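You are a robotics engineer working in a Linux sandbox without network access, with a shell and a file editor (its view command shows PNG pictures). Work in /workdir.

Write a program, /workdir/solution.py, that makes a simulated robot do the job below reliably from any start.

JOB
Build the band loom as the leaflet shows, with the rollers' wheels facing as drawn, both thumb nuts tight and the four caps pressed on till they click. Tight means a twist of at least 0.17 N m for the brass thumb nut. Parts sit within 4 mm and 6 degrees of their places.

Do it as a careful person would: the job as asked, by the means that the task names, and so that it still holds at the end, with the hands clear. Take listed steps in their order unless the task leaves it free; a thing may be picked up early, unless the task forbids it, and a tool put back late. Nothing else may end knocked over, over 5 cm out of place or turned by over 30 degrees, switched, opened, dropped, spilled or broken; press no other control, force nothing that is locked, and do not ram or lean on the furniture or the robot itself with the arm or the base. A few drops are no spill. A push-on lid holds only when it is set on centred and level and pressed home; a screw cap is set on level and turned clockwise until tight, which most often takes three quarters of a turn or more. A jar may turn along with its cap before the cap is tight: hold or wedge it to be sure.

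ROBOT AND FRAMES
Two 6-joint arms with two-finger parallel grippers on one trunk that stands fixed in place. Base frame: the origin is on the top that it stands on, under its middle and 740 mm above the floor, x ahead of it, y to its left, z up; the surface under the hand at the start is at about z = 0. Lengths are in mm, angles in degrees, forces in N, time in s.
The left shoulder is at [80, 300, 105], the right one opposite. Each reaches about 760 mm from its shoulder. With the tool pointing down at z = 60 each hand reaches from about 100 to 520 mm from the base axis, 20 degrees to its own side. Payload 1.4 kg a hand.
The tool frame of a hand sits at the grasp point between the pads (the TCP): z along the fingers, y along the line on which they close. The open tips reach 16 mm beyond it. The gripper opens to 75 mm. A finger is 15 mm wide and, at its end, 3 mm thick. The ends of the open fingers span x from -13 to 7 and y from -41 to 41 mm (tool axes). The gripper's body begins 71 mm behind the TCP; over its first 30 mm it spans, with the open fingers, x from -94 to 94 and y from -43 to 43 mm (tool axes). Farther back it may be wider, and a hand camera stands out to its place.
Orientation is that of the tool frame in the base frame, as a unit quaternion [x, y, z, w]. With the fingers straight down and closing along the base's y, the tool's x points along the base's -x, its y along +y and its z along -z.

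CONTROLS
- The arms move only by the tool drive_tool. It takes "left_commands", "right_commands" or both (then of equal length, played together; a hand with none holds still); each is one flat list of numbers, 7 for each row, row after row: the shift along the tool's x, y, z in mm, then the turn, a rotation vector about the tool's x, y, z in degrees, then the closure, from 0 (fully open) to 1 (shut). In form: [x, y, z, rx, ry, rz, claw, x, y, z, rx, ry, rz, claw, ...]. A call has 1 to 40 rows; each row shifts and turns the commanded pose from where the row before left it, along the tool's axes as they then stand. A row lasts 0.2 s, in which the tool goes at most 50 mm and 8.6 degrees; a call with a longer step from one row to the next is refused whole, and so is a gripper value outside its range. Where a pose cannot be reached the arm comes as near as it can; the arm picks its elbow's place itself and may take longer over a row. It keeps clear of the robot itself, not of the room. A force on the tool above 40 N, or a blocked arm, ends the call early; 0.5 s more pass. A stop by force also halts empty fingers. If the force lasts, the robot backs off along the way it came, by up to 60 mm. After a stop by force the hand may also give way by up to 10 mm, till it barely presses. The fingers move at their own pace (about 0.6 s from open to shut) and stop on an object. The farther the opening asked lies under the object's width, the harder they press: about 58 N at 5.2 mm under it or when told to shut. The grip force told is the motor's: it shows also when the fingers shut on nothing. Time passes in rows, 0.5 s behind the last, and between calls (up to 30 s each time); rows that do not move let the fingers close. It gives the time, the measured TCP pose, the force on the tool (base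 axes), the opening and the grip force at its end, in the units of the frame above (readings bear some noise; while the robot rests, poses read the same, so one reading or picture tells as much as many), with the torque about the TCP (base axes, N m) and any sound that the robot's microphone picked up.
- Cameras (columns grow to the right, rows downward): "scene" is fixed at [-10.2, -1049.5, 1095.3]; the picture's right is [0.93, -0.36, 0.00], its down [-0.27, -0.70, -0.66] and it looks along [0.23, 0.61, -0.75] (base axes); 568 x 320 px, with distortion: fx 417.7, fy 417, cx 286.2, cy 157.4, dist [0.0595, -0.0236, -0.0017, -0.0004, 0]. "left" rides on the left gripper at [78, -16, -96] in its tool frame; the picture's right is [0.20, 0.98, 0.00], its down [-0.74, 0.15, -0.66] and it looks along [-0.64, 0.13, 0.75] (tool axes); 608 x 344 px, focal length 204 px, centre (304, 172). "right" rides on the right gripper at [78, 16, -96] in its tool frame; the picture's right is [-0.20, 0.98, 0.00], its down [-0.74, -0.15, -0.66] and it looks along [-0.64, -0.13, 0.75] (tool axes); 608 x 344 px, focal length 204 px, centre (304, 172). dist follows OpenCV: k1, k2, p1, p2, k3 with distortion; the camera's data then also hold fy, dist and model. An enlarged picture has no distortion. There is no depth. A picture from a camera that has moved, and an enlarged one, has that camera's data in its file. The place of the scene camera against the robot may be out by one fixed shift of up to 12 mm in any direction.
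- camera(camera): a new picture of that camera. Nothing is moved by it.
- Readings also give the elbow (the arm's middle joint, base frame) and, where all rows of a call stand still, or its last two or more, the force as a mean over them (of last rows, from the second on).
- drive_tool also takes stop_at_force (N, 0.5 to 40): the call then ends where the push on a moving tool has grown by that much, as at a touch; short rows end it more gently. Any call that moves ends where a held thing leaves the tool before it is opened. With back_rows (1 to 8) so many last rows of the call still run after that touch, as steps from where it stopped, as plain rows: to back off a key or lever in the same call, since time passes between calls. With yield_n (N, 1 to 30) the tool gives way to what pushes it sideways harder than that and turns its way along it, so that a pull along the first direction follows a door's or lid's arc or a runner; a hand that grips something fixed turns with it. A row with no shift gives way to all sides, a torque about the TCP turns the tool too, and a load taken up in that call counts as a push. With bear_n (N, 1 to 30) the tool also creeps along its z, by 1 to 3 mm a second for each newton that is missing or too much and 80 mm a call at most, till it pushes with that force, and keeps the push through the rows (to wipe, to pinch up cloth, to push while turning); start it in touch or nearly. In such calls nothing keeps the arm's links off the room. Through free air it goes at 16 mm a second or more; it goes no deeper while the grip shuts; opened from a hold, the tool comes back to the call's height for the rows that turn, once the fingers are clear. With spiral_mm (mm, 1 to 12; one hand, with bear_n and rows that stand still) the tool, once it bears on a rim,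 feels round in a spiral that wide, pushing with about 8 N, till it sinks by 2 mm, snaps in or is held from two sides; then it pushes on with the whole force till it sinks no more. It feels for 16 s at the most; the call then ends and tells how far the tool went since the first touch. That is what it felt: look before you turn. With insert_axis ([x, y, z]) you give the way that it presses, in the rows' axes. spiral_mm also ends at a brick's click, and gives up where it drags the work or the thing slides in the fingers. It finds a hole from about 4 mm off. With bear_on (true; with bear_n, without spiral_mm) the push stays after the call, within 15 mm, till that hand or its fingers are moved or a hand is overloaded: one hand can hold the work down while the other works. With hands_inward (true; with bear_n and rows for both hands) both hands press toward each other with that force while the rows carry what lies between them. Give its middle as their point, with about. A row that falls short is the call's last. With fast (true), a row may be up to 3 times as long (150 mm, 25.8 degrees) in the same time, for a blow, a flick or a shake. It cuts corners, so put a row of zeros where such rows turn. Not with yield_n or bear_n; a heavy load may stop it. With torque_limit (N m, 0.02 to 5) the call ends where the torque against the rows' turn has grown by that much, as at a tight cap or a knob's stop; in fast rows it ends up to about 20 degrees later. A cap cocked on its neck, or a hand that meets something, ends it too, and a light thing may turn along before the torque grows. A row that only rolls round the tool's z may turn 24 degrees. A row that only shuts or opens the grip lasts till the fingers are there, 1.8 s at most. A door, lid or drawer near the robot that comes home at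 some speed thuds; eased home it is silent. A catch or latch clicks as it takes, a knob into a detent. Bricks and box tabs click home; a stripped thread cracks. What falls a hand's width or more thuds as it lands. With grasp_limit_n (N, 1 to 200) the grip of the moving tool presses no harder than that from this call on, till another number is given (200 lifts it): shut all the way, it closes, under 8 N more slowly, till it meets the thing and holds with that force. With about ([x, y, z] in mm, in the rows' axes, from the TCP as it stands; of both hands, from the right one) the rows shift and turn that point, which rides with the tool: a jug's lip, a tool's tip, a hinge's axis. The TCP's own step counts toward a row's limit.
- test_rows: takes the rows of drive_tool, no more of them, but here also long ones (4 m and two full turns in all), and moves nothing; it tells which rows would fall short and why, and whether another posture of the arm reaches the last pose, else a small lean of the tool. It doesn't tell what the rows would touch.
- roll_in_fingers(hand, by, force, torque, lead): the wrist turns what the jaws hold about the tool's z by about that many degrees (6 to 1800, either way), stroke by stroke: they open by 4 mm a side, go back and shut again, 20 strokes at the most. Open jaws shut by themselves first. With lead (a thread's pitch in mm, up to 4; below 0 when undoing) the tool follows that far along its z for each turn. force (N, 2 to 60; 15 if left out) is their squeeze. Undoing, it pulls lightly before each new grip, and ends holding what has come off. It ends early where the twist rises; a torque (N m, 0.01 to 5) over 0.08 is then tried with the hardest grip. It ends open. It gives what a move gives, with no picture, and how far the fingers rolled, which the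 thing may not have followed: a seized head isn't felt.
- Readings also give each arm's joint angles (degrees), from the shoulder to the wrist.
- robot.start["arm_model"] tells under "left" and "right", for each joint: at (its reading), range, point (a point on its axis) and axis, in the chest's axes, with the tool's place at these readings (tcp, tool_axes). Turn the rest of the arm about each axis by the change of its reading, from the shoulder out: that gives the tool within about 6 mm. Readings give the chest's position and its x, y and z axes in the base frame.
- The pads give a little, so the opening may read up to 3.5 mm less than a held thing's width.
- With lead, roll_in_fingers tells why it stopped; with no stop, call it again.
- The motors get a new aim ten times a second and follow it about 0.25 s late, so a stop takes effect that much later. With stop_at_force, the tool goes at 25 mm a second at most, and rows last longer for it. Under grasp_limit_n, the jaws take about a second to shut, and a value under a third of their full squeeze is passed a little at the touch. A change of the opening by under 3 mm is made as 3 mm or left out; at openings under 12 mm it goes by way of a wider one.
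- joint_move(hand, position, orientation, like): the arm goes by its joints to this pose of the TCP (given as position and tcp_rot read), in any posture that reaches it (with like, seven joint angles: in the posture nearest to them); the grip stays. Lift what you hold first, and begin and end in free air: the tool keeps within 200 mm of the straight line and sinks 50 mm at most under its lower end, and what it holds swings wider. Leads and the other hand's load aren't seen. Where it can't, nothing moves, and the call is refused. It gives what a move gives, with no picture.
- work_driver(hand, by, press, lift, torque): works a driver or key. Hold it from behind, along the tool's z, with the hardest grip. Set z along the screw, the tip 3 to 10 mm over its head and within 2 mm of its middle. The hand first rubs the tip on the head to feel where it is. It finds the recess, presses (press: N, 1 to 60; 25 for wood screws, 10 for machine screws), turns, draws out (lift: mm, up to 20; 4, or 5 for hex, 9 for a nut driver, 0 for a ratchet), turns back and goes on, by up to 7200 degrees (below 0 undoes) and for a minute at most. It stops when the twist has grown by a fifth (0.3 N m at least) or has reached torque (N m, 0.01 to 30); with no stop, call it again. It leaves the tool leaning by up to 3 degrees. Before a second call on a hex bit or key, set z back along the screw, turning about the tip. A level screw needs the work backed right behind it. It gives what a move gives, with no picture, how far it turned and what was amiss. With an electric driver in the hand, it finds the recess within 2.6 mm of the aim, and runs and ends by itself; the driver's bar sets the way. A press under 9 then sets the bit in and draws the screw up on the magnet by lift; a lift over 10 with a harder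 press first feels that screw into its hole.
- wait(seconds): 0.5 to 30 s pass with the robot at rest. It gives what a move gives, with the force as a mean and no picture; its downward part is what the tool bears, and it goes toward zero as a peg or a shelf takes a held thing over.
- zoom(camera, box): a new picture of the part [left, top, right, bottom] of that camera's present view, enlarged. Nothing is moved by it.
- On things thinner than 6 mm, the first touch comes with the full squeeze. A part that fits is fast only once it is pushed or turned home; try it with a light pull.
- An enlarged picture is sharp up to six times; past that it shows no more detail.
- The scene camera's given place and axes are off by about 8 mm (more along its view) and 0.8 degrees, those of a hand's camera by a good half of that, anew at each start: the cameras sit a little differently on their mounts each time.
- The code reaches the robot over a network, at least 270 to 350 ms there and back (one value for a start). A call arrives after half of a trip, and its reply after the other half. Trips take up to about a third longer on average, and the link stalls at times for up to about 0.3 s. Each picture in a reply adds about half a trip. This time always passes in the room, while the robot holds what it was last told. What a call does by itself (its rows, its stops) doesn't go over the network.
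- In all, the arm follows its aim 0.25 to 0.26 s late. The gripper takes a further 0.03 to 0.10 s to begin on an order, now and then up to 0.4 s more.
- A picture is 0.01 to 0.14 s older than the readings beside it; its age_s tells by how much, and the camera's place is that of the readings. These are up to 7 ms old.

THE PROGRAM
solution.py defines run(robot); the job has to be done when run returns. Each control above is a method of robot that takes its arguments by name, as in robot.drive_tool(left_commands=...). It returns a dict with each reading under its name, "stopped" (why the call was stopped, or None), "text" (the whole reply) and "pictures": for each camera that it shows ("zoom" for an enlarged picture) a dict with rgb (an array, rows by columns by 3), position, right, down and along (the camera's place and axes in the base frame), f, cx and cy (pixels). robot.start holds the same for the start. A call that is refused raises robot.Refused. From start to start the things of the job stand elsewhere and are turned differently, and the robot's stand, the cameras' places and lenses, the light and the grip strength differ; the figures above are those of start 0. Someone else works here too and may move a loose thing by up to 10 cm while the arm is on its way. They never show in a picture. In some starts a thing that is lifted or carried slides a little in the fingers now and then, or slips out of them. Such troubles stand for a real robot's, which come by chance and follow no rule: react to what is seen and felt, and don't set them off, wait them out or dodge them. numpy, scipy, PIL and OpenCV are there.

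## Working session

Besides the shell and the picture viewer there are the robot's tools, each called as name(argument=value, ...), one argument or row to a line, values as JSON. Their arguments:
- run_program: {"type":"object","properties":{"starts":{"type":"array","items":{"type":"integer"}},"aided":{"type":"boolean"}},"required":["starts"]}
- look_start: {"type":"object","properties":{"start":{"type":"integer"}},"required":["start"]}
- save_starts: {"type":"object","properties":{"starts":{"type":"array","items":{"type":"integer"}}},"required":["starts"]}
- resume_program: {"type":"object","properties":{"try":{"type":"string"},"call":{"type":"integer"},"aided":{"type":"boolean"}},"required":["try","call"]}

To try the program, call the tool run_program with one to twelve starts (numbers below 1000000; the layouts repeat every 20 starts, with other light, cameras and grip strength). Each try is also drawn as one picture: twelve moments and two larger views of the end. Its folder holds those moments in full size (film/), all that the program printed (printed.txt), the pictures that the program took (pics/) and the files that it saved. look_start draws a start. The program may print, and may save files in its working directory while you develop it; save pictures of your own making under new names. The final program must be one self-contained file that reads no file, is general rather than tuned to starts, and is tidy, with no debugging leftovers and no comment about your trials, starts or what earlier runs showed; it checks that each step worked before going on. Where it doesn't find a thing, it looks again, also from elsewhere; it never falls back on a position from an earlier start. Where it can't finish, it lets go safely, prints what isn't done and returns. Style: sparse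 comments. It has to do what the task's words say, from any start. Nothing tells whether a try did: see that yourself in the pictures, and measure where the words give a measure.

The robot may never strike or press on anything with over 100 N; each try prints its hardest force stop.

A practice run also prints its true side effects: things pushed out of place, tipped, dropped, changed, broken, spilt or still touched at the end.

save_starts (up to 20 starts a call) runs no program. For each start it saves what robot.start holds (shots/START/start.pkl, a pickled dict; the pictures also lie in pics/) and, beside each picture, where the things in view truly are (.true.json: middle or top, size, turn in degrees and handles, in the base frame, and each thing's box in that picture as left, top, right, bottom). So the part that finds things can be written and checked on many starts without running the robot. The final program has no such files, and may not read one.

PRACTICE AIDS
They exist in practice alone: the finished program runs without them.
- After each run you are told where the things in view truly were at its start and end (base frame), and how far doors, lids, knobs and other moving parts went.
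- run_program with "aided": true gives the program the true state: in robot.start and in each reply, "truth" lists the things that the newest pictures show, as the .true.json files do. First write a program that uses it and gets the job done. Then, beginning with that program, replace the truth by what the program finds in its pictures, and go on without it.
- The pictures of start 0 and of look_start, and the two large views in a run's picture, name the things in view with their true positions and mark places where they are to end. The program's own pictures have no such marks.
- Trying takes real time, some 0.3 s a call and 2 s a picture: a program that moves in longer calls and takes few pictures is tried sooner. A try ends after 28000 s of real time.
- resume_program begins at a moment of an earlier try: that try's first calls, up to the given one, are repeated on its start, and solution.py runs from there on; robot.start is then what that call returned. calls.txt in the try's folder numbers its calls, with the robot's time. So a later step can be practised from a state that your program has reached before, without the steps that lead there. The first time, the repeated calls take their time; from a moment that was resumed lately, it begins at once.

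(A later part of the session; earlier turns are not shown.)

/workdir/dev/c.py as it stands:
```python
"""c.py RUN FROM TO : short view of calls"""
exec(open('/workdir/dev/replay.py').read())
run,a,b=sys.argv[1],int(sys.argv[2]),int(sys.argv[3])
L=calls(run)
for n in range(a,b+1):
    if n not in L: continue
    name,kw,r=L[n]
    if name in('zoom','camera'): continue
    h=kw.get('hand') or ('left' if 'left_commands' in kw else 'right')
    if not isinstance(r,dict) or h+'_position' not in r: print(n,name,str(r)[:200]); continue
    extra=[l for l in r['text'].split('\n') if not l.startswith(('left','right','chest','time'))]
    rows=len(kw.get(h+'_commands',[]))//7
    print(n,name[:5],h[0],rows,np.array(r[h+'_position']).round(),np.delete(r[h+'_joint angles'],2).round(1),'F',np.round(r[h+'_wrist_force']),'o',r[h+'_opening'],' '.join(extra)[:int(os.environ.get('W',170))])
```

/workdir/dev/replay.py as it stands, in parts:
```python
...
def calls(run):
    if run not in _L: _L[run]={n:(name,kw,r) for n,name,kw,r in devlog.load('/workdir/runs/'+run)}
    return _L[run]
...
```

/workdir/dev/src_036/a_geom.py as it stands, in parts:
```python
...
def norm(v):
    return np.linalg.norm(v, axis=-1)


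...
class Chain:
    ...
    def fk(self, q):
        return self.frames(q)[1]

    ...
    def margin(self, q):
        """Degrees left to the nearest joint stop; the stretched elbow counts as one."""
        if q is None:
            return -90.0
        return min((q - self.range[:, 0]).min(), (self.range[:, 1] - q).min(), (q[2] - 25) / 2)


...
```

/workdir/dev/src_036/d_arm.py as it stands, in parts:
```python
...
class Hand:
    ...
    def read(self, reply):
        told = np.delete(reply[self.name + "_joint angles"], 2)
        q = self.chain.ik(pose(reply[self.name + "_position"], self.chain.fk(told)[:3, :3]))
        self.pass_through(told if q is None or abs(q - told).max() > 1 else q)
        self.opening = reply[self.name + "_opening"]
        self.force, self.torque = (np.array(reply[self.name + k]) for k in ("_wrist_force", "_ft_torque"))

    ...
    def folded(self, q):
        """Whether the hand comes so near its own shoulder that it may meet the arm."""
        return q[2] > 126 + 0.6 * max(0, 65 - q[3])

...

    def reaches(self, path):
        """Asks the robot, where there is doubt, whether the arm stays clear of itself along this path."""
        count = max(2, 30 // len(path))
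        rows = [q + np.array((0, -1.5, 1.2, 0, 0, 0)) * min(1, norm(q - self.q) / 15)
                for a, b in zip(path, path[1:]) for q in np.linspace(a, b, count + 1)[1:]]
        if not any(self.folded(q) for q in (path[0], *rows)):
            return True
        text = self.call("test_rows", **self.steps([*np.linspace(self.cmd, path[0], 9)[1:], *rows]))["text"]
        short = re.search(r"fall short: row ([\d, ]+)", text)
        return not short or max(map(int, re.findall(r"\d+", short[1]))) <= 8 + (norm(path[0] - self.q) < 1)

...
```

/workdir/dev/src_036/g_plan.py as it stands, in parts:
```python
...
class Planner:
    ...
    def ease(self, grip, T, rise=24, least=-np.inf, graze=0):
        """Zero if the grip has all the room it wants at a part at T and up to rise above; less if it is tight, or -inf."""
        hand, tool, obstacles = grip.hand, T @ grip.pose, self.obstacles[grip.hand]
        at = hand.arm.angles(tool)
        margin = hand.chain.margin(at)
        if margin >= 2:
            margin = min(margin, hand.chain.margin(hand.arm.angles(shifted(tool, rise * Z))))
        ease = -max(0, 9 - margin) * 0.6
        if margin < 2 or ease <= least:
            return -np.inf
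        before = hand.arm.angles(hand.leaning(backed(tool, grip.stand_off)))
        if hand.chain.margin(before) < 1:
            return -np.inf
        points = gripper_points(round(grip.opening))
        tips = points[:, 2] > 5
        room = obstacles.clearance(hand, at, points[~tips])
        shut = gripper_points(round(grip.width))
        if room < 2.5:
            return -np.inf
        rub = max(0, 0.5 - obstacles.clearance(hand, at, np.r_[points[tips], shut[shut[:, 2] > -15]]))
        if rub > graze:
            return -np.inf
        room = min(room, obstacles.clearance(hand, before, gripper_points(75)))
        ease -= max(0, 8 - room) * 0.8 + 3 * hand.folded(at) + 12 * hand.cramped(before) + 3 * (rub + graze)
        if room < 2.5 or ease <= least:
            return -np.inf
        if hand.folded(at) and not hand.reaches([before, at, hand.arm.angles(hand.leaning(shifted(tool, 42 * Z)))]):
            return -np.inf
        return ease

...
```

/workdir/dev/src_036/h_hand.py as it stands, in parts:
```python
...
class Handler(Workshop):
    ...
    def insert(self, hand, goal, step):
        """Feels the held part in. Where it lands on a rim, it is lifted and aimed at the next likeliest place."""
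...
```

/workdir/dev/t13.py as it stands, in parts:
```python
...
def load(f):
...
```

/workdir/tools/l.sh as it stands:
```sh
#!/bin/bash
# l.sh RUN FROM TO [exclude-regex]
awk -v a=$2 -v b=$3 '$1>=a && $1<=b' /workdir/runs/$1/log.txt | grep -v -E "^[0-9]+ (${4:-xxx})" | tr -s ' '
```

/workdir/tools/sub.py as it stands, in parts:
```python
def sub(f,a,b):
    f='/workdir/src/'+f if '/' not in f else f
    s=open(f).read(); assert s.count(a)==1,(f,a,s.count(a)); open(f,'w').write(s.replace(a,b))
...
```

```bash
cd /workdir && cat > dev/t55.py <<'E'
exec(open('/workdir/dev/replay.py').read())
L=calls(sys.argv[1])
for n in map(int,sys.argv[2:]):
    print(n,L[n][0],{k:(np.round(v,2).tolist() if not isinstance(v,str) else v) for k,v in L[n][1].items()}); print(L[n][2]['text'])
E
python3 dev/t55.py 036_start55 1089 1436; python3 - <<'E'
import pickle
s=pickle.load(open('/workdir/shots/0/start.pkl','rb'))
print(s['arm_model']['left']['range'],s['arm_model']['right']['range'])
E
python3 dev/c.py 036_start56 1052 1066 | cut -c1-200
```

```text
1089 drive_tool {'left_commands': [-2.87, 0.08, 3.19, 0.11, -0.13, 0.2, 0.49, 0.0, 0.0, 0.0, 0.0, 0.0, 0.0, 0.49]}
time: 1415.0
left_position: [126.9, -182.0, 34.3]
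left_tcp_rot: [0.716, 0.663, -0.18, 0.124]
left_wrist_force: [1.1, -0.3, 1.5]
left_ft_torque: [0.02, -0.01, -0.05]
left_opening: 38.0
left_grip_force: 0.2
left_joint angles: [79.9, 37.7, 0.0, 75.9, 42.9, 80.5, -12.4]
left_elbow: [92.0, 120.8, 314.0]
left hand out of reach, approached as far as the arm can: row 1 (row 1: the arm would meet the robot's body; short by 4.0 mm and 0.0 degrees)
right_position: [230.8, -471.7, 225.4]
right_tcp_rot: [0.372, 0.895, -0.096, 0.224]
right_wrist_force: [1.1, 0.4, -0.6]
right_ft_torque: [0.07, -0.03, -0.04]
right_opening: 37.6
right_grip_force: 0.0
right_joint angles: [-44.9, -18.4, 0.0, 98.2, 72.0, 90.4, 0.2]
right_elbow: [15.1, -255.2, 356.0]
left joints allow a turn about the tool's z of: [0.0, -130.0]
chest position: [-0.3, -0.0, 104.9]
chest axes: [[1.0, 0.0, 0.0], [0.0, 1.0, 0.0], [0.0, 0.0, 1.0]]
1436 drive_tool {'left_commands': [-6.23, 1.55, 4.85, -0.3, -1.02, 0.05, 0.49, -0.37, 0.1, 8.56, -0.02, -0.02, 0.07, 0.49, -0.29, 0.03, 8.6, 0.01, -0.01, 0.07, 0.49]}
time: 1581.2
left_position: [127.7, -183.0, 30.7]
left_tcp_rot: [0.715, 0.664, -0.182, 0.122]
left_wrist_force: [-0.7, 6.5, -0.5]
left_ft_torque: [0.07, 0.06, -0.04]
left_opening: 38.0
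left_grip_force: 0.0
left_joint angles: [79.8, 38.2, 0.0, 75.9, 42.5, 80.1, -12.5]
left_elbow: [93.1, 119.9, 313.0]
left hand out of reach, approached as far as the arm can: row 3 (row 3: the arm would meet the robot's body; short by 3.0 mm and 0.0 degrees)
right_position: [230.8, -470.8, 224.7]
right_tcp_rot: [0.372, 0.896, -0.095, 0.223]
right_wrist_force: [-0.8, -0.1, -0.5]
right_ft_torque: [0.02, 0.02, -0.03]
right_opening: 37.6
right_grip_force: 0.0
right_joint angles: [-44.9, -18.4, 0.0, 98.3, 72.0, 90.3, 0.2]
right_elbow: [15.1, -255.2, 356.0]
left joints allow a turn about the tool's z of: [0.0, -130.0]
chest position: [-0.3, -0.0, 104.9]
chest axes: [[1.0, 0.0, 0.0], [0.0, 1.0, 0.0], [0.0, 0.0, 1.0]]
[[-148.0, 173.0], [-88.0, 118.0], [0.0, 0.0], [2.0, 175.0], [-88.0, 88.0], [2.0, 178.0], [-118.0, 118.0]] [[-148.0, 173.0], [-88.0, 118.0], [0.0, 0.0], [2.0, 175.0], [-88.0, 88.0], [2.0, 178.0], [-118.0, 118.0]]
1052 drive l 1 [362. 206.  61.] [ 15.8   7.6 110.1  55.5  73.  -73.7] F [-0. -0.  1.] o 11.0 
1053 drive l 5 [362. 208. 111.] [ 15.5   5.9 100.4  66.9  73.  -73.9] F [-1. -1. -2.] o 11.0 
1056 joint l 0 [362. 208. 111.] [ 15.5   5.9 100.4  66.9  73.  -73.9] F [ 1.  0. -1.] o 11.0 
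1057 drive l 18 [ 275. -154.  113.] [ 63.8  52.1  31.4  78.2  81.3 -23. ] F [ 3. -4.  3.] o 11.0 
1058 joint l 0 [ 274. -153.  110.] [ 63.8  52.2  31.9  78.2  81.4 -22.9] F [-4.  6. -2.] o 11.0 
1061 drive l 8 [ 274. -155.   90.] [ 64.   54.   32.9  77.   81.9 -22.9] F [ 4. -7.  2.] o 11.0 
1064 drive l 3 [ 274. -154.   88.] [ 63.9  54.   33.4  76.9  81.8 -22.9] F [-0. -1.  0.] o 11.0 
1065 drive l 5 [ 276. -152.  147.] [ 63.7  44.   39.1  72.8  81.9 -23. ] F [ 4. -9.  4.] o 11.0 
1066 drive r 2 [ 234. -472.  226.] [-44.5 -17.7  97.6  72.   90.1   0.2] F [-1. -2.  2.] o 24.1 
```

```bash
cd /workdir && tools/l.sh 036_start42 1005 1045 "sight|press|off" | cut -c1-200; echo; tools/l.sh 036_start28 795 860 "sight|load|off|press|steer|sink" | cut -c1-220; python3 dev/c.py 036_start28 828 840 | cut -c1-200
```

```text
1005 shut 11.1 [-1. -0.09 -1.5 -0.03 -0.15 -0.09]
1008 load 1.0 64 [-1.76 -0.05 -1.16 0.11 -0.23 0.06]
1013 load 0.98 64 [ 0.02 -0.04 -0.06 0.01 -0.02 0.05]
1016 load 0.98 64 [ 0.03 -0.02 -0.03 0.05 0.12 0.02]
1016 steer 21.79 miss 2.22
1019 load 1.0 64 [ 0.06 0.1 -0.05 -0.22 0.01 -0.09]
1019 steer 23.6 miss 1.14
1020 sink 23.6 12.0 0.66 [ 0.3 -1.6 0.2]
1021 sink 12.0 -0.31 1.26 [-0.5 -0.7 1.1]
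1022 sink -0.31 -1.13 1.28 [2.7 0.5 8.5]
1024 load 1.0 23 [ 0. -0.03 0.01 -0.01 0. 0.04]
1024 sunk -0.61 [0. 0. 0.] [-0.12 -1.26 -0. ] [0. 0. 0.]
1029 fitted card pack 1.0 58 [12.31 0.28 34.82 -0.56 -0.26 -0.3 ]
1029 TROUBLE the card pack does not seem to sit right
1037 fitted card pack 1.0 42 [ 8.91 0.31 34.8 -0.16 0.29 -0.26]
1037 DONE card pack

795 fitted cap 1.0 61 [-134.89 46.27 100.06 -1.08 0.16 -179.91]
795 DONE cap
795 plan cap [ 343. -118. 8.] ('right', 'final', 3.7, 8, 22)
801 part cap 0.0 49 -0.0 [ 0. 0. -0. 0. 0. 0.]
801 TROUBLE the cap is not where it was
815 detect cap [(0.75, array([422., -87., 8.])), (0.33, array([643., -78., 10.]))]
819 inspect [0.99, 0.45, 0.57, 0.5]
819 plan cap [421. -88. 13.] ('right', 'final', -2.3, 10, 22)
823 part cap 1.0 110 0.92 [-0.64 -0.15 -0.96 0.09 0.93 -0.31]
827 part cap 1.0 110 0.5 [ 0.38 0.04 -0. 0. 0.31 0.03]
837 settled (np.float64(4.675120874160562), np.float64(0.4355655719627878))
837 TROUBLE the fingers can't get round the cap
841 plan cap [421. -88. 12.] ('right', 'final', -5.5, 11, 22)
845 part cap 1.0 110 0.94 [-0.42 0.03 0.69 -0.09 0.09 0.02]
849 part cap 1.0 110 0.72 [-0.07 -0.21 -0.65 0.05 0.05 -0.05]
853 settled (np.float64(0.3336196256600822), np.float64(0.31156743598484865))
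854 shut 21.6 [ 0.12 -0.01 0.12 0.01 0.23 0.17]
828 drive r 1 [414. -90.  46.] [28.5 38.5 70.5 67.1 90.3 22. ] F [-6. -4. -1.] o 37.6 
829 drive r 2 [415. -91.  31.] [28.5 38.7 73.6 63.4 90.6 21.8] F [0. 1. 6.] o 37.5 
830 drive r 2 [415. -91.  30.] [28.5 38.8 73.6 63.4 90.7 21.8] F [-5. -2.  7.] o 37.6 
831 drive r 2 [411. -90.  27.] [28.8 38.8 74.3 63.2 90.6 21.8] F [-3. -1.  5.] o 37.5 
832 drive r 2 [414. -90.  28.] [28.7 39.3 73.4 63.5 90.8 21.8] F [-5. -2.  3.] o 37.6 
833 drive r 2 [414. -90.  27.] [28.6 39.3 73.4 63.5 90.7 21.8] F [-2. -2.  6.] o 37.5 
834 drive r 2 [414. -91.  27.] [28.6 39.3 73.6 63.4 90.7 21.7] F [-3. -1.  6.] o 37.5 
835 drive r 2 [414. -91.  25.] [28.6 39.2 74.1 63.  90.7 21.7] F [-3. -1.  6.] o 37.5 
836 drive r 3 [417. -90.  26.] [28.6 39.9 72.7 63.5 90.9 21.8] F [-8. -2.  2.] o 37.6 
837 drive r 2 [417. -90.  26.] [28.5 39.4 73.6 62.7 90.8 21.8] F [7. 5. 3.] o 37.6 
838 drive l 2 [231. 472. 225.] [-44.9 -18.2  98.1  72.   90.3   0.2] F [-1. -1.  0.] o 37.6 
839 drive r 2 [416. -90.  25.] [28.6 39.5 73.7 62.8 90.9 21.8] F [-1. -1. -1.] o 37.6 
840 drive r 1 [416. -90.  25.] [28.6 39.5 73.7 62.8 90.9 21.8] F [-2. -1. -1.] o 37.6 
```

```bash
cd /workdir && cat tools/sunk.py; for k in bar nut post green red cap comb card; do echo == $k; python3 tools/sunk.py $k 036 2>&1 | cut -c1-200 | head -14; done
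```

```text
import sys,glob,re
kind=sys.argv[1]
for f in sorted(sum([glob.glob('/workdir/runs/%s*/log.txt'%r) for r in sys.argv[2:]],[])):
    cur=None;out=[]
    for l in open(f):
        w=l.split()
        if len(w)<2: continue
        if w[1]=='plan':
            cur=w[2]
            if cur.startswith(kind):
                m=re.search(r"\('(\w)\w+', 'final', [-\d.]+, (\d+), (\d+)",l)
                if m: out.append('|%s%s/%s'%m.groups())
        if w[1]=='sunk' and cur.startswith(kind): out.append('%.0f'%float(w[2]))
    print(f.split('/')[-2],' '.join(out))
== bar
036_start20 |r8/22 -0
036_start25 |r24/22 8 -1
036_start28 |r1/22 1
036_start29 |r8/22 0
036_start30 |r0/22 -0
036_start33 |r9/22 9 -0
036_start34 |r8/22 8 8 -0
036_start37 |r0/22 1
036_start42 |r48/22 9 9 9 9 9 9 9 9 9 -0
036_start55 |r8/22 -0
036_start56 |r0/22 -0
036_start63 |r9/22 0
== nut
036_start20 |r16/25 7 |r32/25 7
036_start25 |l24/25 7 |r16/25 7
036_start28 |r0/25 5 |r0/25 5
036_start29 |r8/25 6 |r0/25 5
036_start30 |r24/25 7 |r0/25 5
036_start33 |l16/25 9 6 |r0/25 6
036_start34 |r16/25 6 |r0/25 5
036_start37 |r0/25 5 |r0/25 6
036_start42 |r0/25 5 |r0/25 6
036_start55 |r0/25 5 |r0/25 6
036_start56 |r0/25 5 |r0/25 5
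036_start63 |r16/25 |r8/25 6 |r0/25 6
== post
036_start20 |l16/12 -0 |l8/12 0 |r16/12 -1 |r16/12 -0
036_start25 |l0/12 -1 |l0/12 2 |l32/12 -0 |l16/12 1
036_start28 |l8/12 -1 |r16/12 -0 |r8/12 -0 |r0/12 0
036_start29 |l8/12 -0 |l0/12 1 |r24/12 -0 |l40/12 -0
036_start30 |l16/12 -0 |l8/12 1 |r8/12 -0 |r8/12 0
036_start33 |l8/12 -0 |l8/12 0 |r24/12 1 |r32/12 0
036_start34 |l16/12 -0 |l0/12 1 |r32/12 -0 |l32/12 -0
036_start37 |l16/12 17 17 17 -0 |l8/12 0 |r8/12 -1 |r16/12 0
036_start42 |l16/12 -0 |l8/12 0 |r8/12 -0 |r16/12 -0
036_start55 |l0/12 -1 |l0/12 1 |r8/12 -1 |r8/12 0
036_start56 |l0/12 0 |l0/12 0 |r16/12 -1 |r16/12 -0
036_start63 |l16/12 0 |l8/12 -0 |r8/12 -1 |r16/12 -0
== green
036_start20 |r17/26 1
036_start25 |l10/26 1
036_start28 |r9/26 1
036_start29 |r25/26 0
036_start30 |r8/26 0
036_start33 |r26/26 1
036_start34 |r24/26 1
036_start37 |r8/26 1
036_start42 |r10/26 1
036_start55 |r10/26 1
036_start56 |r15/26 1
036_start63 |r15/26 1
== red
036_start20 |r8/32 0
036_start25 |r8/32 -1
036_start28 |r9/32 -0
036_start29 |r9/32 0
036_start30 |r8/32 1
036_start33 |r8/32 -1
036_start34 |r8/32 -0
036_start37 |r7/32 1
036_start42 |r9/32 0
036_start55 |r8/32 -0
036_start56 |r8/32 0
036_start63 |r10/32 1
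== cap
036_start20 |r24/22 4 |l16/22 4 |r16/32 2 |r24/22 6 2
036_start25 |l8/22 1 |l0/22 0 |r16/22 |r0/22 6 2 2 |r16/22 1
036_start28 |l16/22 2 |r8/22 |r10/22 |r11/22 2 |r0/22 2 |r8/32 1
036_start29 |r24/22 5 |r16/22 5 |r0/22 3 |r0/22 1
036_start30 |r8/22 1 |r16/22 4 |r0/22 2 |r0/22 1
036_start33 |l15/22 2 |l8/22 1 1 |r16/22 1 |r8/22 -0
036_start34 |l15/22 4 |l0/22 1 |r0/22 0 |r8/22 1
036_start37 |r8/22 1 |r8/22 0 |r24/22 1 |r8/22 0
036_start42 |r8/22 5 |r8/22 1 |r0/22 3 |r8/22 1
036_start55 |r8/22 1 |r8/22 1 |r8/22 1 |l48/22 4
036_start56 |r16/22 2 |r8/22 4 |r24/22 1 |r16/22 6 2
036_start63 |r16/22 5 |r16/22 5 |r8/22 1 |r8/22 1
== comb
036_start20 |r32/8 9 1
036_start25 |l16/8 1
036_start28 |r16/8 -1
036_start29 |l48/8 0
036_start30 |r24/8 8 1
036_start33 |l48/8 17 16 17 17 5
036_start34 |l24/8 1
036_start37 |r32/8 -1
036_start42 |r32/8 -1
036_start55 |r8/8 -0
036_start56 |r40/8 16 16 -0
036_start63 |r32/8 -0
== card
036_start20 |r8/12 -1
036_start25 |l0/12 -1
036_start28 |r0/12 -1
036_start29 |l16/12 -0
036_start30 |r8/12 -1
036_start33 |l16/12 -0
036_start34 |l8/12 -0
036_start37 |r8/12 -1
036_start42 |r8/12 -1
036_start55 |l16/12 -0
036_start56 |l16/12 |r8/12 -1
036_start63 |r8/12 -1
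```

```bash
cd /workdir && python3 - <<'E'
import sys; sys.path.insert(0,'tools')
from sub import sub
sub('src/d_arm.py','''    def reaches(self, path):
        """Asks the robot, where there is doubt, whether the arm stays clear of itself along this path."""
        count = max(2, 30 // len(path))
        rows = [q + np.array((0, -1.5, 1.2, 0, 0, 0)) * min(1, norm(q - self.q) / 15)
                for a, b in zip(path, path[1:]) for q in np.linspace(a, b, count + 1)[1:]]
        if not any(self.folded(q) for q in (path[0], *rows)):
            return True
''','''    def near_body(self, q):
        return self.folded(q) or q[0] > 45 and self.chain.fk(q)[0, 3] < 175

    def reaches(self, path):
        """Asks the robot, where there is doubt, whether the arm stays clear of the body along this path, with some margin."""
        count = max(2, 30 // len(path))
        rows = [q + np.array((0, -1.5, 1.2, 0, 0, 0) if q[2] > 115 else (1.2, 0.5, 0, 0, 0, 0)) * min(1, norm(q - self.q) / 15)
                for a, b in zip(path, path[1:]) for q in np.linspace(a, b, count + 1)[1:]]
        if not any(self.near_body(q) for q in (path[0], *rows)):
            return True
''')
sub('src/g_plan.py','''if hand.folded(at) and not hand.reaches(''','''if hand.near_body(at) and not hand.reaches(''')
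E
cat src/a_geom.py | sed -n 1,94p; cat src/b_vision.py
```

```text
"""Builds the band loom with two arms, steering by the hand cameras. Units: mm, degrees, N."""
import contextlib
import functools
import itertools
import re

import cv2
import numpy as np
from scipy.ndimage import gaussian_filter1d
from scipy.optimize import least_squares
from scipy.spatial import ConvexHull
from scipy.spatial.transform import Rotation

X, Y, Z = np.eye(3)
DOWN = np.diag([-1.0, 1.0, -1.0])


def rot(axis, degrees):
    return cv2.Rodrigues(np.asarray(axis, float) * np.radians(degrees))[0]


def rotvec(R):
    return Rotation.from_matrix(R[:3, :3]).as_rotvec(degrees=True)


def pose(p=(0, 0, 0), R=np.eye(3)):
    T = np.eye(4)
    T[:3, :3], T[:3, 3] = R, p
    return T


def flat(x, y, z, yaw):
    return pose((x, y, z), rot(Z, yaw))


def twist(v):
    return pose(v[:3], rot(v[3:6], 1))


def untwist(T):
    return np.r_[T[:3, 3], rotvec(T)]


def adjoint(T):
    """Carries a twist from the frame T into its parent."""
    A = np.kron(np.eye(2), T[:3, :3])
    A[:3, 3:] = np.radians(np.cross(T[:3, 3], T[:3, :3].T).T)
    return A


def inv(T):
    return pose(-T[:3, :3].T @ T[:3, 3], T[:3, :3].T)


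def apply(T, points):
    return np.asarray(points, float) @ T[:3, :3].T + T[:3, 3]


def shifted(T, d):
    return pose(T[:3, 3] + d, T[:3, :3])


def backed(T, distance):
    return T @ pose(-distance * Z)


def norm(v):
    return np.linalg.norm(v, axis=-1)


def wrap(a, period=360):
    return (a + period / 2) % period - period / 2


def yaw_of(T):
    return np.degrees(np.arctan2(T[1, 0], T[0, 0]))


def tilt_of(T):
    return np.degrees(np.arccos(np.clip(T[2, 2], -1, 1)))


def gap(A, B):
    return norm(A[:3, 3] - B[:3, 3]), norm(rotvec(A[:3, :3].T @ B[:3, :3]))


def blend(A, B, t):
    R = A[:3, :3] @ rot(rotvec(A[:3, :3].T @ B[:3, :3]), t)
    return pose(A[:3, 3] + t * (B[:3, 3] - A[:3, 3]), R)


class Chain:
    """Kinematics of one arm, with the link sizes taken from robot.start["arm_model"]."""

class Shape:
    """Edges to look for in pictures, as points step mm apart, and convex solids that hide things or must be avoided."""

    def __init__(self, step=3.0, rounding=0.0, least=1):
        self.step, self.rounding, self.least = step, rounding, least
        self.edges, self.rods, self.solids = np.zeros((0, 5, 3)), [], []

    def line(self, a, b, face1, face2, bright=(0, 0, 0), trim=1.0):
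        a, b = np.asarray(a, float), np.asarray(b, float)
        length, inward = norm(b - a), np.add(face1, face2) * self.rounding * (1 - max(np.dot(face1, face2), 0))
        count = max(self.least if length > 7 else 1, round((length - 2 * trim) / self.step))
        for t in trim + (np.arange(count) + 0.5) / count * (length - 2 * trim):
            row = [a + (b - a) * t / length - inward, (b - a) / length, face1, face2, bright]
            self.edges = np.concatenate([self.edges, [row]])
        return self

    def solid(self, points):
        hull = ConvexHull(points)
        self.solids.append((np.unique(hull.equations.round(5), axis=0), hull.points[hull.vertices]))
        return self

    def prism(self, outline, low, high, frame=np.eye(3), convex=True):
        """An anticlockwise outline in the frame's xy plane, drawn out along its z."""
        ends = [np.c_[outline, np.full(len(outline), h)] @ frame.T for h in (low, high)]
        axis = frame[:, 2]
        sides = np.cross(np.roll(ends[0], -1, axis=0) - ends[0], axis)
        sides /= norm(sides)[:, None]
        for i, side in enumerate(sides):
            for ring, face in zip(ends, (-axis, axis)):
                self.line(ring[i], ring[(i + 1) % len(ring)], side, face)
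            if side @ sides[i - 1] < 0.8:
                self.line(ends[0][i], ends[1][i], side, sides[i - 1])
        return self.solid(np.concatenate(ends)) if convex else self

    def box(self, x, y, low, high, at=(0, 0)):
        return self.prism(rectangle(x, y) + at, low, high)

    def opening(self, outline, height, frame=np.eye(3)):
        """The rim of a hole in the face at this height; the face is brighter than the hole."""
        ring, up = np.c_[outline, np.full(len(outline), height)] @ frame.T, frame[:, 2]
        for a, b in zip(ring, np.roll(ring, -1, axis=0)):
            self.line(a, b, up, up, np.cross(b - a, up), trim=min(1.0, norm(b - a) / 4))
        return self

    def rod(self, radius, low, high, frame=np.eye(3), at=(0, 0), rims=(True, True), bevel=0.0):
        count = int(np.clip(2 * np.pi * radius / self.step, 12, 40))
        axis, centre = frame[:, 2], frame @ (*at, 0)
        out = np.c_[circle(1, count), np.zeros(count)] @ frame.T
        for h, sign, rim in zip((low, high), (-1, 1), rims):
            for r in out if rim else ():
                point = centre + r * (radius - bevel) + axis * (h - sign * bevel)
                self.edges = np.concatenate([self.edges, [[point, np.cross(axis, r), r, sign * axis, 0 * r]]])
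        self.rods.append((centre + axis * (low + 1.5), centre + axis * (high - 1.5), radius))
        ring = np.c_[circle(radius - bevel, 12), np.zeros(12)] @ frame.T + centre
        return self.solid(np.concatenate([ring + axis * (low + bevel), ring + axis * (high - bevel)]))

    def add(self, shape, T):
        edges = shape.edges @ T[:3, :3].T
        edges[:, 0] += T[:3, 3]
        self.edges = np.concatenate([self.edges, edges])
        self.rods += [(apply(T, a), apply(T, b), radius) for a, b, radius in shape.rods]
        for _, corners in shape.solids:
            self.solid(apply(T, corners))
        return self

    def seen_from(self, eye):
        """Points, directions and bright sides of the edges that face the eye."""
        point, along, face1, face2, bright = self.edges.transpose(1, 0, 2)
        ray = (eye - point) / norm(eye - point)[:, None]
        c1, c2 = (ray * face1).sum(1), (ray * face2).sum(1)
        keep = (np.maximum(c1, c2) > 0.05) & ((np.minimum(c1, c2) < 0.02) | (np.minimum(c1, c2) > 0.15))
        found = [np.stack([point, along, bright], 1)[keep]]
        for a, b, radius in self.rods:
            axis = (b - a) / norm(b - a)
            out = eye - a - axis * (axis @ (eye - a))
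            c = radius / max(norm(out), radius)
            for sign in (-1, 1):
                r = (c * out + sign * np.sqrt(1 - c * c) * np.cross(axis, out)) / norm(out) * radius
                found.append([[p + r, axis, 0 * r] for p in np.linspace(a, b, 1 + int(norm(b - a) / self.step))])
        found = np.concatenate(found)
        return found[~self.hides(eye, found[:, 0], -0.15 - self.rounding)]

    def hides(self, eye, points, grow=0.0):
        return blocked([planes for planes, _ in self.solids], eye, points, grow)

    def corners(self):
        return np.concatenate([corners for _, corners in self.solids])


def blocked(solids, eye, points, grow=0.0):
    """Which points are hidden from the eye by these convex solids, each given by its planes."""
    hidden = np.zeros(len(points), bool)
    for planes in solids:
        start = points @ planes[:, :3].T + planes[:, 3] - grow
        rate = (eye - points) @ planes[:, :3].T
        t = -start / np.where(abs(rate) < 1e-9, 1e-9, rate)
        enter, leave = np.where(rate < 0, t, 0).max(1), np.where(rate >= 0, t, 1).min(1)
        hidden |= np.maximum(enter, 0) < np.minimum(leave, 1)
    return hidden


def rectangle(x, y):
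    return np.array([(-x, -y), (x, -y), (x, y), (-x, y)]) / 2


def circle(radius, count):
    a = np.arange(count) * 2 * np.pi / count
    return radius * np.c_[np.cos(a), np.sin(a)]


PICTURE, FOCAL = np.array([608, 344]), 204.0


def camera_pose(data):
    axes = np.array([data["right"], data["down"], data["along"]], float).T
    return pose(data["position"], Rotation.from_matrix(axes).as_matrix())


class Picture:
    def __init__(self, data):
        self.rgb = np.asarray(data["rgb"], np.float32)
        self.f, self.centre = data["f"], np.array([data["cx"], data["cy"]]) - 0.5
        self.size = np.array(self.rgb.shape[1::-1])

    def project(self, points):
        return points[..., :2] / np.maximum(points[..., 2:], 1) * self.f + self.centre

    def rays(self, pixels):
        return np.c_[(np.atleast_2d(pixels) - self.centre) / self.f, np.ones(len(np.atleast_2d(pixels)))]

    def inside(self, pixels, border=3):
        return ((pixels > border) & (pixels < self.size - 1 - border)).all(-1)

    def sample(self, pixels, image=None):
        p = pixels.astype(np.float32)
        return cv2.remap(self.rgb if image is None else image, p[..., 0], p[..., 1], cv2.INTER_LINEAR,
                         borderMode=cv2.BORDER_REPLICATE)

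    def edge_peaks(self, pixels, normal, polarity, reach):
        """Strength and sub-pixel place of the colour steps along each normal."""
        s = np.arange(-reach - 4, reach + 5)
        line = pixels[:, None] + s[None, :, None] * normal[:, None]
        along = normal[:, None, ::-1] * (1, -1)
        profile = sum(self.sample(line + k * along) for k in (-2, -1, 0, 1, 2)) / 5
        slope = gaussian_filter1d(profile, 0.9, axis=1, order=1)
        light = slope.mean(2)
        size = np.sqrt(light ** 2 + 2 * ((slope - light[..., None]) ** 2).sum(2))
        level = gaussian_filter1d(profile.mean(2), 2.5, axis=1) + 40
        before, here, after = size[:, 3:-5], size[:, 4:-4], size[:, 5:-3]
        peak = (here > before) & (here >= after) & (light[:, 4:-4] * polarity[:, None] >= 0)
        contrast = here / level[:, 4:-4]
        strength = peak * np.clip((contrast - 0.008) / (contrast + 0.02), 0, 1)
        return strength, s[4:-4] + peak * (after - before) / (2 * np.maximum(2 * here - before - after, 1e-6))

    @functools.lru_cache(4)
    def edge_maps(self, slack):
        """For eight directions, how near each pixel lies to an edge across that direction."""
        image = cv2.GaussianBlur(self.rgb, (0, 0), 0.8)
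        level = cv2.GaussianBlur(image.mean(2), (0, 0), 2.5) + 40
        gx, gy = (cv2.Sobel(image, cv2.CV_32F, *d, scale=1 / 8) for d in ((1, 0), (0, 1)))
        sizes, maps = [], []
        directions = circle(1, 16)[:8].astype("f")
        for c, s in directions:
            slope = c * gx + s * gy
            light = slope.mean(2, keepdims=True)
            sizes.append(np.sqrt(light[..., 0] ** 2 + 2 * ((slope - light) ** 2).sum(2)) / level)
        for k, (c, s) in enumerate(directions):
            beside = [cv2.warpAffine(sizes[k], np.array([[1, 0, d * c], [0, 1, d * s]]), self.size) for d in (1, -1)]
            ridge = (sizes[k] >= np.maximum(*beside)) & (sizes[k] > 2.2 * sizes[k - 4])
            strength = (ridge * np.clip((sizes[k] - 0.01) / (sizes[k] + 0.015), 0, 1)).astype("f")
            near = cv2.dilate(strength, cv2.getStructuringElement(cv2.MORPH_ELLIPSE, (2 * slack + 1,) * 2))
            near = cv2.GaussianBlur(near, (0, 0), 0.6 * slack)
            maps.append(near - 0.6 * cv2.blur(near, (12 * slack + 1,) * 2))
        return np.array(maps)

    def sweep(self, camera, shape, rest, places, yaws, slack, hidden):
        """Scores a shape that rests so, at these places and turns; gives (score, place, yaw)."""
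        maps, back, found = self.edge_maps(slack), inv(camera), []
        tiles = np.unique(places[:, :2] // 90, axis=0, return_inverse=True)[1].ravel()
        for tile in range(tiles.max() + 1):
            here = places[tiles == tile]
            middle, scores = here.mean(0), []
            for yaw in yaws:
                T = back @ flat(*middle, yaw) @ rest
                edges = shape.seen_from(inv(T)[:3, 3])
                edges = edges[::1 + len(edges) // 110]
                P = apply(T, edges[:, 0])
                tangent = self.project(P + 0.1 * edges[:, 1] @ T[:3, :3].T) - self.project(P)
                turn = np.rint(np.arctan2(tangent[:, 1], tangent[:, 0]) * 8 / np.pi + 4).astype(int) % 8
                weight = norm(tangent) / norm(tangent).sum()
                u, v = np.rint(self.project(P + ((here - middle) @ camera[:3, :3])[:, None])).astype(int).T
                u, v = np.clip(u, 0, self.size[0] - 1), np.clip(v, 0, self.size[1] - 1)
                scores.append(weight @ np.where(hidden[v, u], 0.08, maps[turn[:, None], v, u]))
            found += zip(np.max(scores, 0), here, np.asarray(yaws)[np.argmax(scores, 0)])
        return found


def peaks(found, apart, count):
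    """The best of (score, place, ...) that lie apart from each other."""
    best = []
    for item in sorted(found, key=lambda item: -item[0]):
        if all(norm(item[1] - other[1]) > apart for other in best):
            best.append(item)
            if len(best) == count:
                break
    return best


def grid(x, y, step, z=0.0):
    return block(np.arange(x[0], x[1] + 0.1, step), np.arange(y[0], y[1] + 0.1, step), (z,))


class Fit:
    """Pose of a shape in the camera's frame, fitted to the edges in pictures from one place.

    spread maps unit noise to twists in the shape's frame and says how far off the guess may be.
    hidden tells which points in the camera's frame other things cover."""

    def __init__(self, pictures, shape, guess, spread, hidden=None):
        self.pictures, self.shape, self.hidden = pictures, shape, hidden
        self.guess, self.spread, self.pose = guess, spread, guess
        self.x, self.score, self.quality, self.count = np.zeros(spread.shape[1]), 0.0, 0.0, 0
        self.cov = spread @ spread.T
        random = np.random.default_rng(0)
        for width in (1.0, 0.25):
            if not self.search(width, random):
                return
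        for sigma in (1.5, 1.0, 0.7):
            if not self.polish(sigma):
                return

    def move(self, x):
        self.x, self.pose = x, self.guess @ twist(self.spread @ x)

    def samples(self, pictures):
        point, along, bright = self.shape.seen_from(inv(self.pose)[:3, 3]).transpose(1, 0, 2)
        P, R = apply(self.pose, point), self.pose[:3, :3]
        free = P[:, 2] > 20
        if self.hidden:
            free &= ~self.hidden(P)
        for picture in pictures:
            pixels = picture.project(P)
            tangent = picture.project(P + 0.1 * along @ R.T) - pixels
            use = free & picture.inside(pixels) & (norm(tangent) > 0.02 * picture.f / np.maximum(P[:, 2], 1))
            if use.sum() < 2:
                continue
            free = free & ~use
            p, pixels = P[use], pixels[use]
            normal = tangent[use, ::-1] * (-1, 1) / norm(tangent[use])[:, None]
            push = np.c_[normal, -(normal * p[:, :2]).sum(1) / p[:, 2]] * (picture.f / p[:, 2:]) @ R
            J = np.c_[push, np.radians(np.cross(point[use], push))]
            yield picture, pixels, normal, np.sign((push * bright[use]).sum(1)), J

    def search(self, width, random):
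        """Annealed particle search over the edge responses, widest picture first."""
        found = list(self.samples(self.pictures[::-1] if width == 1 else self.pictures))
        if sum(len(f[1]) for f in found) < 8:
            return False
        J = np.concatenate([f[4] for f in found]) @ self.spread
        reach = int(np.clip(3 * width * np.percentile(norm(J), 80), 5, 70))
        strength = np.concatenate([f[0].edge_peaks(*f[1:4], reach)[0] for f in found])
        some = random.permutation(len(J))[:220]
        J, strength = J[some], strength[some]
        s = np.arange(2 * reach + 1)
        cloud = random.normal(size=(2500, len(self.x))) * width
        cloud[0] = 0
        shape = np.linalg.cholesky(np.linalg.inv(J.T @ J / len(J) + np.eye(len(self.x)) * (reach / width / 8) ** 2))
        for sigma in np.geomspace(max(reach / 8, 1.3), 1.2, 5):
            field = (strength[:, None, :] * np.exp(-0.5 * ((s[:, None] - s) / sigma) ** 2).astype("f")).max(2)
            field = np.pad(field, ((0, 0), (1, 1)))
            place = np.clip(np.rint(cloud @ J.T).astype(int) + reach + 1, 0, 2 * reach + 2)
            score = field[np.arange(len(J)), place].mean(1) - 0.004 * ((cloud + self.x) ** 2).sum(1)
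            best = cloud[np.argsort(-score)[:40]]
            noise = random.normal(size=(1200, len(self.x))) @ shape.T * sigma * 0.6
            cloud = np.concatenate([best, np.repeat(best, 30, axis=0) + noise])
        self.move(self.x + best[0])
        return True

    def polish(self, sigma):
        found = list(self.samples(self.pictures))
        if sum(len(f[1]) for f in found) < 8:
            self.score = 0.0
            return False
        peaks = [f[0].edge_peaks(*f[1:4], 5) for f in found]
        strength, place = (np.concatenate(v) for v in zip(*peaks))
        J = np.concatenate([f[4] for f in found]) @ self.spread
        noise = np.concatenate([np.hypot(1.2, 0.5 * norm(f[4][:, :3])) for f in found])
        rows, step = np.arange(len(J)), np.zeros(len(self.x))
        for _ in range(5):
            off = place - (J @ step)[:, None]
            weight = strength * np.exp(-0.5 * (off / (sigma * noise[:, None] / 1.2)) ** 2)
            k = weight.argmax(1)
            w = weight[rows, k] / noise ** 2
            H = (J.T * w) @ J + np.eye(len(step))
            step = np.linalg.solve(H, (J.T * w) @ place[rows, k] - self.x)
        self.move(self.x + step)
        self.cov = self.spread @ np.linalg.inv(H) @ self.spread.T
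        self.count, self.quality = len(J), weight.max(1).mean()
        self.score = float(((strength > 0.15) & (abs(off) < 0.9 * noise[:, None])).any(1).mean())
        return True
```

```bash
cd /workdir && sed -n 1,119p src/c_parts.py; cat src/e_find.py
```

```text
ALONG_X, ALONG_Y = np.array([Y, Z, X]).T, np.array([X, Z, -Y]).T
DECK, BLOCK, STUD_TIP = 24.0, 64.0, 85.5
POST_SLOTS = [(x, y) for x in (-135, 135) for y in (46, -46)]
STUDS = [(-66, 34), (-66, -34)]
CARD_SLOT, COMB_SLOT = (8, 0), (74, 0)
TRAY_FLOOR = 8.0
RACK_POSTS = [(x, y) for y in (-104, -39) for x in (41, -41)]


def block(x, y, z):
    return np.array(list(itertools.product(x, y, z)), float)


def base_shape():
    shape = Shape(4.0, 0.1).box(344.3, 132.2, 0, DECK).box(22, 100, DECK, BLOCK, (-66, 0))
    for at in POST_SLOTS:
        shape.opening(rectangle(50.7, 12.7) + at, DECK)
    for at in STUDS:
        shape.rod(2.9, BLOCK, STUD_TIP, at=at, rims=(False, True), bevel=0.6)
    return shape.opening(rectangle(59, 12.8) + CARD_SLOT, DECK).opening(rectangle(8.6, 90.6) + COMB_SLOT, DECK)


def tray_shape(width):
    x, y = width / 2, 145
    shape = Shape(6.0).prism(rectangle(2 * x, 2 * y), 0, 14, convex=False).opening(rectangle(2 * x - 8, 2 * y - 8), 14)
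    shape.solid(block((4 - x, x - 4), (4 - y, y - 4), (0, TRAY_FLOOR)))
    for s in (1, -1):
        shape.solid(block((s * x - 4 * s, s * x), (-y, y), (0, 14))).solid(block((-x, x), (s * y - 4 * s, s * y), (0, 14)))
    return shape


def rails_shape():
    shape = Shape()
    for x, y, dx, dy in ((0, -104, 71, 12), (0, -39, 71, 12), (-35, 61, 36, 12), (49, 71, 10, 50)):
        shape.solid(block((x - dx, x + dx), (y - dy, y + dy), (0, 20)))
    return shape


def cradles_shape():
    shape = Shape()
    for x, y in itertools.product((-36, 36), (-97, -5)):
        shape.solid(block((x - 12, x + 12), (y - 5, y + 5), (0, 31)))
    return shape


def mast_shape():
    """The robot's own trunk; only its foot has edges to look for."""
    shape = Shape(4.0).rod(50, 0, 42)
    for radius, high in ((54, 58), (38, 125), (24, 900)):
        shape.solid([(x, y, z) for x, y in circle(radius, 12) for z in (43, high)])
    return shape


def post_shape():
    half = np.array([(25, -46), (25, 6), (18, 45.5), (7.5, 45.5), (5.5, 43.5), (5.5, 9), (2.9, 6)])
    shape = Shape(2.5, 0.2, 8).prism(np.r_[half, half[::-1] * (-1, 1)], -6, 6, ALONG_Y, convex=False)
    for s in (1, -1):
        shape.solid([(s * x, y, z) for x, z in [*half[:6], (5.5, -46)] for y in (-6, 6)])
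    return shape.solid(block((-6.5, 6.5), (-6, 6), (-46, 6)))


def roller_shape(wound):
    """The origin is the middle of the drum; the wheel is on the -y side."""
    shape = Shape(2.5).rod(17.7, 53.5, 67, ALONG_Y, bevel=1.2).rod(13, -39.5, 39.5, ALONG_Y, bevel=1.0)
    shape.rod(5, 39.5, 53.5, ALONG_Y, rims=(False, False)).rod(5, -57, -39.5, ALONG_Y, rims=(True, False), bevel=0.4)
    return shape.rod(15.9, -31.7, 31.7, ALONG_Y) if wound else shape


def cap_shape():
    outline = [(11, -10), (11, 10), (-11, 10), (-11, -10), (-6.3, -10), (-6.3, -1), (6.3, -1), (6.3, -10)]
    shape = Shape(1.5, 0.3).prism(np.array(outline), -16, 16, ALONG_X, convex=False)
    for y, z in (((6.3, 11), (-10, 10)), ((-11, -6.3), (-10, 10)), ((-11, 11), (-1, 10))):
        shape.solid(block((-16, 16), y, z))
    return shape


def nut_shape():
    shape = Shape(2.0).rod(12.65, -1.65, 6.5, bevel=0.4).rod(6.5, -6.5, -1.65, rims=(True, False))
    return shape.opening(circle(3.5, 12), 6.5)


def bar_shape():
    shape = Shape(2.5, 0.2).box(22, 100, -6, 6)
    for y, frame in itertools.product((-34, 34), (np.eye(3), DOWN)):
        shape.opening(circle(3.75, 12) + (0, y), 6, frame)
    return shape


def comb_shape():
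    return Shape(2.5, 0.1, 8).box(8, 90, -39, 39)


def pack_shape():
    corner = 24.5 + 4.5 * circle(1, 16)[:5]
    shape = Shape(2.5, 0.1, 4).prism(np.concatenate([corner @ rot(Z, -90 * k)[:2, :2] for k in range(4)]), -6, 6, ALONG_Y)
    for at in rectangle(49, 49):
        shape.rod(4.5, -6, 6, ALONG_Y, at, (False, False))
    for out, sign in itertools.product((X, Z, -X, -Z), (1, -1)):  # both sides of the white threads
        side = sign * np.cross(out, Y)
        shape.line(29.2 * out + 0.35 * side - 6 * Y, 29.2 * out + 0.35 * side + 6 * Y, out, out, -side)
    del shape.solids[1:]
    return shape


def finger_edges(opening):
    shape = Shape(2.0)
    outer = np.array([(5.3, 3.35, 12), (5.7, 7.4, -12), (5.7, 23.3, -50.2)]) + Y * opening / 2
    inner = np.array([(-6.8, -0.4, 13.4), (-56.5, 2.6, -41.4)]) + Y * opening / 2
    for side in (1, -1):
        for line, out in ((outer[:2], side), (outer[1:], side), (inner, -side)):
            shape.line(*line * (1, side, 1), (0.6, 0, -0.8), (0.6, 0, -0.8), out * Y)
    return shape


# Sections through a finger: z, the least x and the thickness.
FINGER = np.array([(15, -6, 3), (-12, -30, 7.5), (-52, -66, 25), (-71, -84, 25)])


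@functools.lru_cache(200)
class Kind:
    """A sort of thing: its shape, its colour, which of its solids bear that, and how it may rest."""

    def __init__(self, name, shape, tone, rests=(), painted=slice(None), twins=(), plain=1.0):
        self.name, self.shape, self.tone, self.plain = name, shape, tone, plain
        self.painted, self.twins = shape.solids[painted], [np.eye(4)] + [pose(R=R) for R in twins]
        self.yaws = np.arange(0, 360, 12) if len(twins) > 3 and not rests else np.arange(0, 180, 90 if len(twins) > 3 else 12)
        self.mark = np.concatenate([corners for _, corners in self.painted]).mean(0)
        self.rests = [pose(-Z * (shape.corners() @ R[2]).min(), R) for R in (np.eye(3), *rests)]

    def top(self, T):
        corners = apply(T, self.shape.corners())
        return corners[corners[:, 2] > T[2, 3]]

    def foot(self, T):
        corners = apply(T, self.shape.corners())
        return corners[corners[:, 2] < corners[:, 2].min() + 6]


HALF_TURNS = [rot(axis, 180) for axis in (Z, X, Y)]
ROUND = {name: [rot(axis, a) for a in range(15, 360, 15)] for name, axis in (("y", Y), ("z", Z))}
BLUE, WOOD = ((-0.55, -0.08), (0.03, 0.5), (-1.6, 0.2)), ((0.09, 0.34), (-0.62, -0.19), (-1.1, 0.6))
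BASE = base_shape()
RACK = Kind("rack", tray_shape(170), BLUE, painted=slice(1))
BOARD = Kind("board", tray_shape(160), BLUE, painted=slice(1))
BAR = Kind("bar", bar_shape(), ((0.11, 0.38), (-0.33, 0.0), (-1.5, -0.25)), [rot(Y, 90)], twins=HALF_TURNS)
NUT = Kind("nut", nut_shape(), ((0.06, 0.4), (-2.5, -0.62), (-1.3, 0.7)), [rot(X, 180)], twins=ROUND["z"])
POST = Kind("post", post_shape(), WOOD, [rot(X, 90)], twins=HALF_TURNS[:1], plain=0.0)
GREEN = Kind("green roller", roller_shape(False), ((-1.5, -0.28), (-1.1, -0.2), (-2, 0.5)), (), slice(1), ROUND["y"])
RED = Kind("red roller", roller_shape(True), ((0.55, 2.5), (-0.45, 0.3), (-1.5, 0.7)), (), slice(1), ROUND["y"], 0.5)
CAP = Kind("cap", cap_shape(), ((-0.2, 0.2), (-0.4, 0.2), (-5, -0.65)),
           [rot(X, 90), rot(X, 180), rot(Y, 90)], twins=HALF_TURNS[:1])
COMB = Kind("comb", comb_shape(), ((-0.1, 0.11), (-0.22, 0.08), (-0.6, 1)), [rot(Y, 90)], twins=HALF_TURNS[:1], plain=0.0)
PACK = Kind("card pack", pack_shape(), ((0.3, 0.8), (-1.4, -0.42), (-1, 0.7)), [rot(X, 90)], twins=HALF_TURNS[:1])


def colour_match(view, kind, T, covers=()):
    """How well the kind's colour fills its outline at T (camera frame) and stops there; and the share in sight."""
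    picture = view.pictures[0]
    toned, free = view.toned(picture, kind.tone), ~view.blind(picture)
    eye, mark = view.camera[:3, 3], apply(view.camera @ T, kind.mark)
    for shape, place in covers:
        nearer = [(planes, corners) for planes, corners in shape.solids if apply(place, corners)[:, 2].max() > mark[2]
                  and norm(apply(place, corners.mean(0)) - eye) < norm(mark - eye)]
        free &= view.outline(picture, nearer, inv(view.camera) @ place) == 0
    inside = view.outline(picture, kind.painted, T)
    size = int(np.clip(2.0 * picture.f / max(T[2, 3], 50), 1, 8))
    core = cv2.erode(inside, np.ones((size + 1,) * 2)) > 0
    ring = cv2.dilate(inside, np.ones((6 * size + 1,) * 2)) > cv2.dilate(inside, np.ones((2 * size + 1,) * 2))
    if (core & free).sum() < 12 or not (ring & free).any():
        return 0.0, 0.0
    whole = cv2.contourArea(cv2.convexHull(picture.project(apply(T, np.concatenate([c for _, c in kind.painted]))).astype("f")))
    return toned[core & free].mean() - kind.plain * toned[ring & free].mean(), min(1, (free & (inside > 0)).sum() / whole)


def resting_spread(T, shift, turn, lift=2.0, tip=1.0):
    """How far off the pose of a thing that lies on something level may be."""
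    return adjoint(pose(R=T[:3, :3].T)) @ np.diag([shift, shift, lift, tip, tip, turn])


def fit_lying(view, kind, T, shift, turn, covers):
    """Fits a part that lies at about T; a small one may lean steeply on something, which not every view shows."""
    def fit_from(T, lift, tip):
        return Fit(view.pictures, kind.shape, inv(view.camera) @ T, resting_spread(T, shift, turn, lift, tip), view.hidden(covers))

    level = fit_from(T, 2, 1)
    steep = [pose(T[:3, 3] + 2 * Z, rot((*axis, 0), 25) @ T[:3, :3]) for axis in circle(1, 6) if kind in (NUT, CAP) and level.score < 0.9]
    leaning = max((fit_from(guess, 3, 6) for guess in (T, *steep)), key=lambda fit: fit.score)
    margin = 0.08 if abs(T[2, :3]).max() > 0.97 else 0.22
    return leaning if leaning.score > level.score + margin else level


def spots(view, kind, height):
    """Places at this height where the picture shows a patch of the kind's colour and about its size."""
    picture, camera = view.pictures[-1], view.camera
    mask = (view.toned(picture, kind.tone) & ~view.blind(picture)).astype(np.uint8)
    mask = cv2.morphologyEx(cv2.morphologyEx(mask, cv2.MORPH_CLOSE, np.ones((3, 3))), cv2.MORPH_OPEN, np.ones((2, 2)))
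    _, _, stats, middles = cv2.connectedComponentsWithStats(mask)
    sizes = np.sort(np.ptp(np.concatenate([corners for _, corners in kind.painted]), axis=0))
    for area, ray in zip(stats[1:, 4], picture.rays(middles[1:]) @ camera[:3, :3].T if len(stats) > 1 else ()):
        if ray[2] < -0.4 * norm(ray):
            depth = (height - camera[2, 3]) / ray[2]
            area *= (depth / picture.f) ** 2 / norm(ray)
            if 0.35 * sizes[0] * sizes[2] < area < 2.6 * sizes[1] * sizes[2] and depth * norm(ray) < 520:
                yield camera[:3, 3] + depth * ray


def match(view, kind, rest, place, reach, covers, yaws):
    """The best fit of a thing that rests so, with its mark near this place: (score, pose)."""
    picture, camera, best = view.pictures[-1], view.camera, (0.0, None)
    centred = shifted(rest, -apply(rest, kind.mark) * (1, 1, 0))
    slack = 2 if reach < 30 else 3
    step = slack * norm(place - camera[:3, 3]) / picture.f
    places = grid(place[0] + np.array([-reach, reach]), place[1] + np.array([-reach, reach]), step, place[2])
    for _, spot, yaw in peaks(picture.sweep(camera, kind.shape, centred, places, yaws, slack, view.blind(picture)), 2 * step, 2):
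        T = flat(*spot, yaw) @ centred
        fit = Fit(view.pictures, kind.shape, inv(camera) @ T, resting_spread(T, step, 0.5 * (yaws[1] - yaws[0])), view.hidden(covers))
        colour, share = colour_match(view, kind, fit.pose, covers)
        best = max(best, (fit.score * colour * min(1, share / 0.7), camera @ fit.pose), key=lambda v: v[0])
    return best


def colour_votes(views, tone, points):
    """For each point, how many views show it with this colour, and how many show it at all."""
    yes, all_ = np.zeros(len(points)), np.zeros(len(points))
    for view in views:
        picture, P = view.pictures[-1], apply(inv(view.camera), points)
        u, v = np.clip(np.rint(picture.project(P)), 0, picture.size - 1).astype(int).T
        seen = ~view.blind(picture)[v, u] & (P[:, 2] > 30) & (view.camera[2, 3] - points[:, 2] > 0.4 * norm(P))
        yes += seen & view.toned(picture, tone)[v, u]
        all_ += seen
    return yes, all_


def find_trays(views):
    """The poses, up to a half turn, of the two largest blue rectangles of a tray's size."""
    xs, ys = np.arange(0, 750, 4.0), np.arange(-800, 650, 4.0)
    cells = block(xs, ys, (TRAY_FLOOR,))
    yes, all_ = colour_votes(views, BLUE, cells)
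    blue = (np.minimum(3 * yes, all_) / (all_ + 0.2) - 0.15 * (all_ > 0)).reshape(len(xs), -1).astype("f")
    patch, found = grid((-180, 180), (-180, 180), 4), []
    for yaw in range(0, 180, 2):
        edge = (abs(patch @ rot(Z, yaw))[:, :2] - (78.5, 141)).max(1)
        kernel = np.where(edge < 0, 1 + 2 * (edge > -12), -3 * (edge < 16)).reshape(91, 91) / (edge < 0).sum()
        score = cv2.filter2D(blue, -1, kernel, borderType=cv2.BORDER_CONSTANT)
        top = np.flatnonzero((score == cv2.dilate(score, np.ones((31, 31)))) & (score > 0.3))
        found += [(score.flat[k], cells[k] * (1, 1, 0), yaw) for k in top]
    log("trays", [(round(float(s), 2), p[:2], y) for s, p, y in peaks(found, 150, 3)])
    return [flat(*place, yaw) for _, place, yaw in peaks(found, 150, 2)]


def fit_in_views(views, shape, T, shift, turn):
    """Corrects the place of a large thing that stands on the table: (score, pose)."""
    steps, weights = [], []
    for view in views:
        fit = Fit(view.pictures, shape, inv(view.camera) @ T, resting_spread(T, shift, turn, 2, 0.5), view.hidden())
        if fit.count > 80 and norm(fit.pose[:3, 3]) < 450:
            steps.append((*untwist(inv(T) @ view.camera @ fit.pose)[[0, 1, 5]], fit.score))
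            weights.append(fit.count * fit.score ** 6)
    if not sum(weights):
        return 0.0, T
    x, y, yaw, score = np.average(steps, 0, weights)
    return score, T @ flat(x, y, 0, yaw)
```

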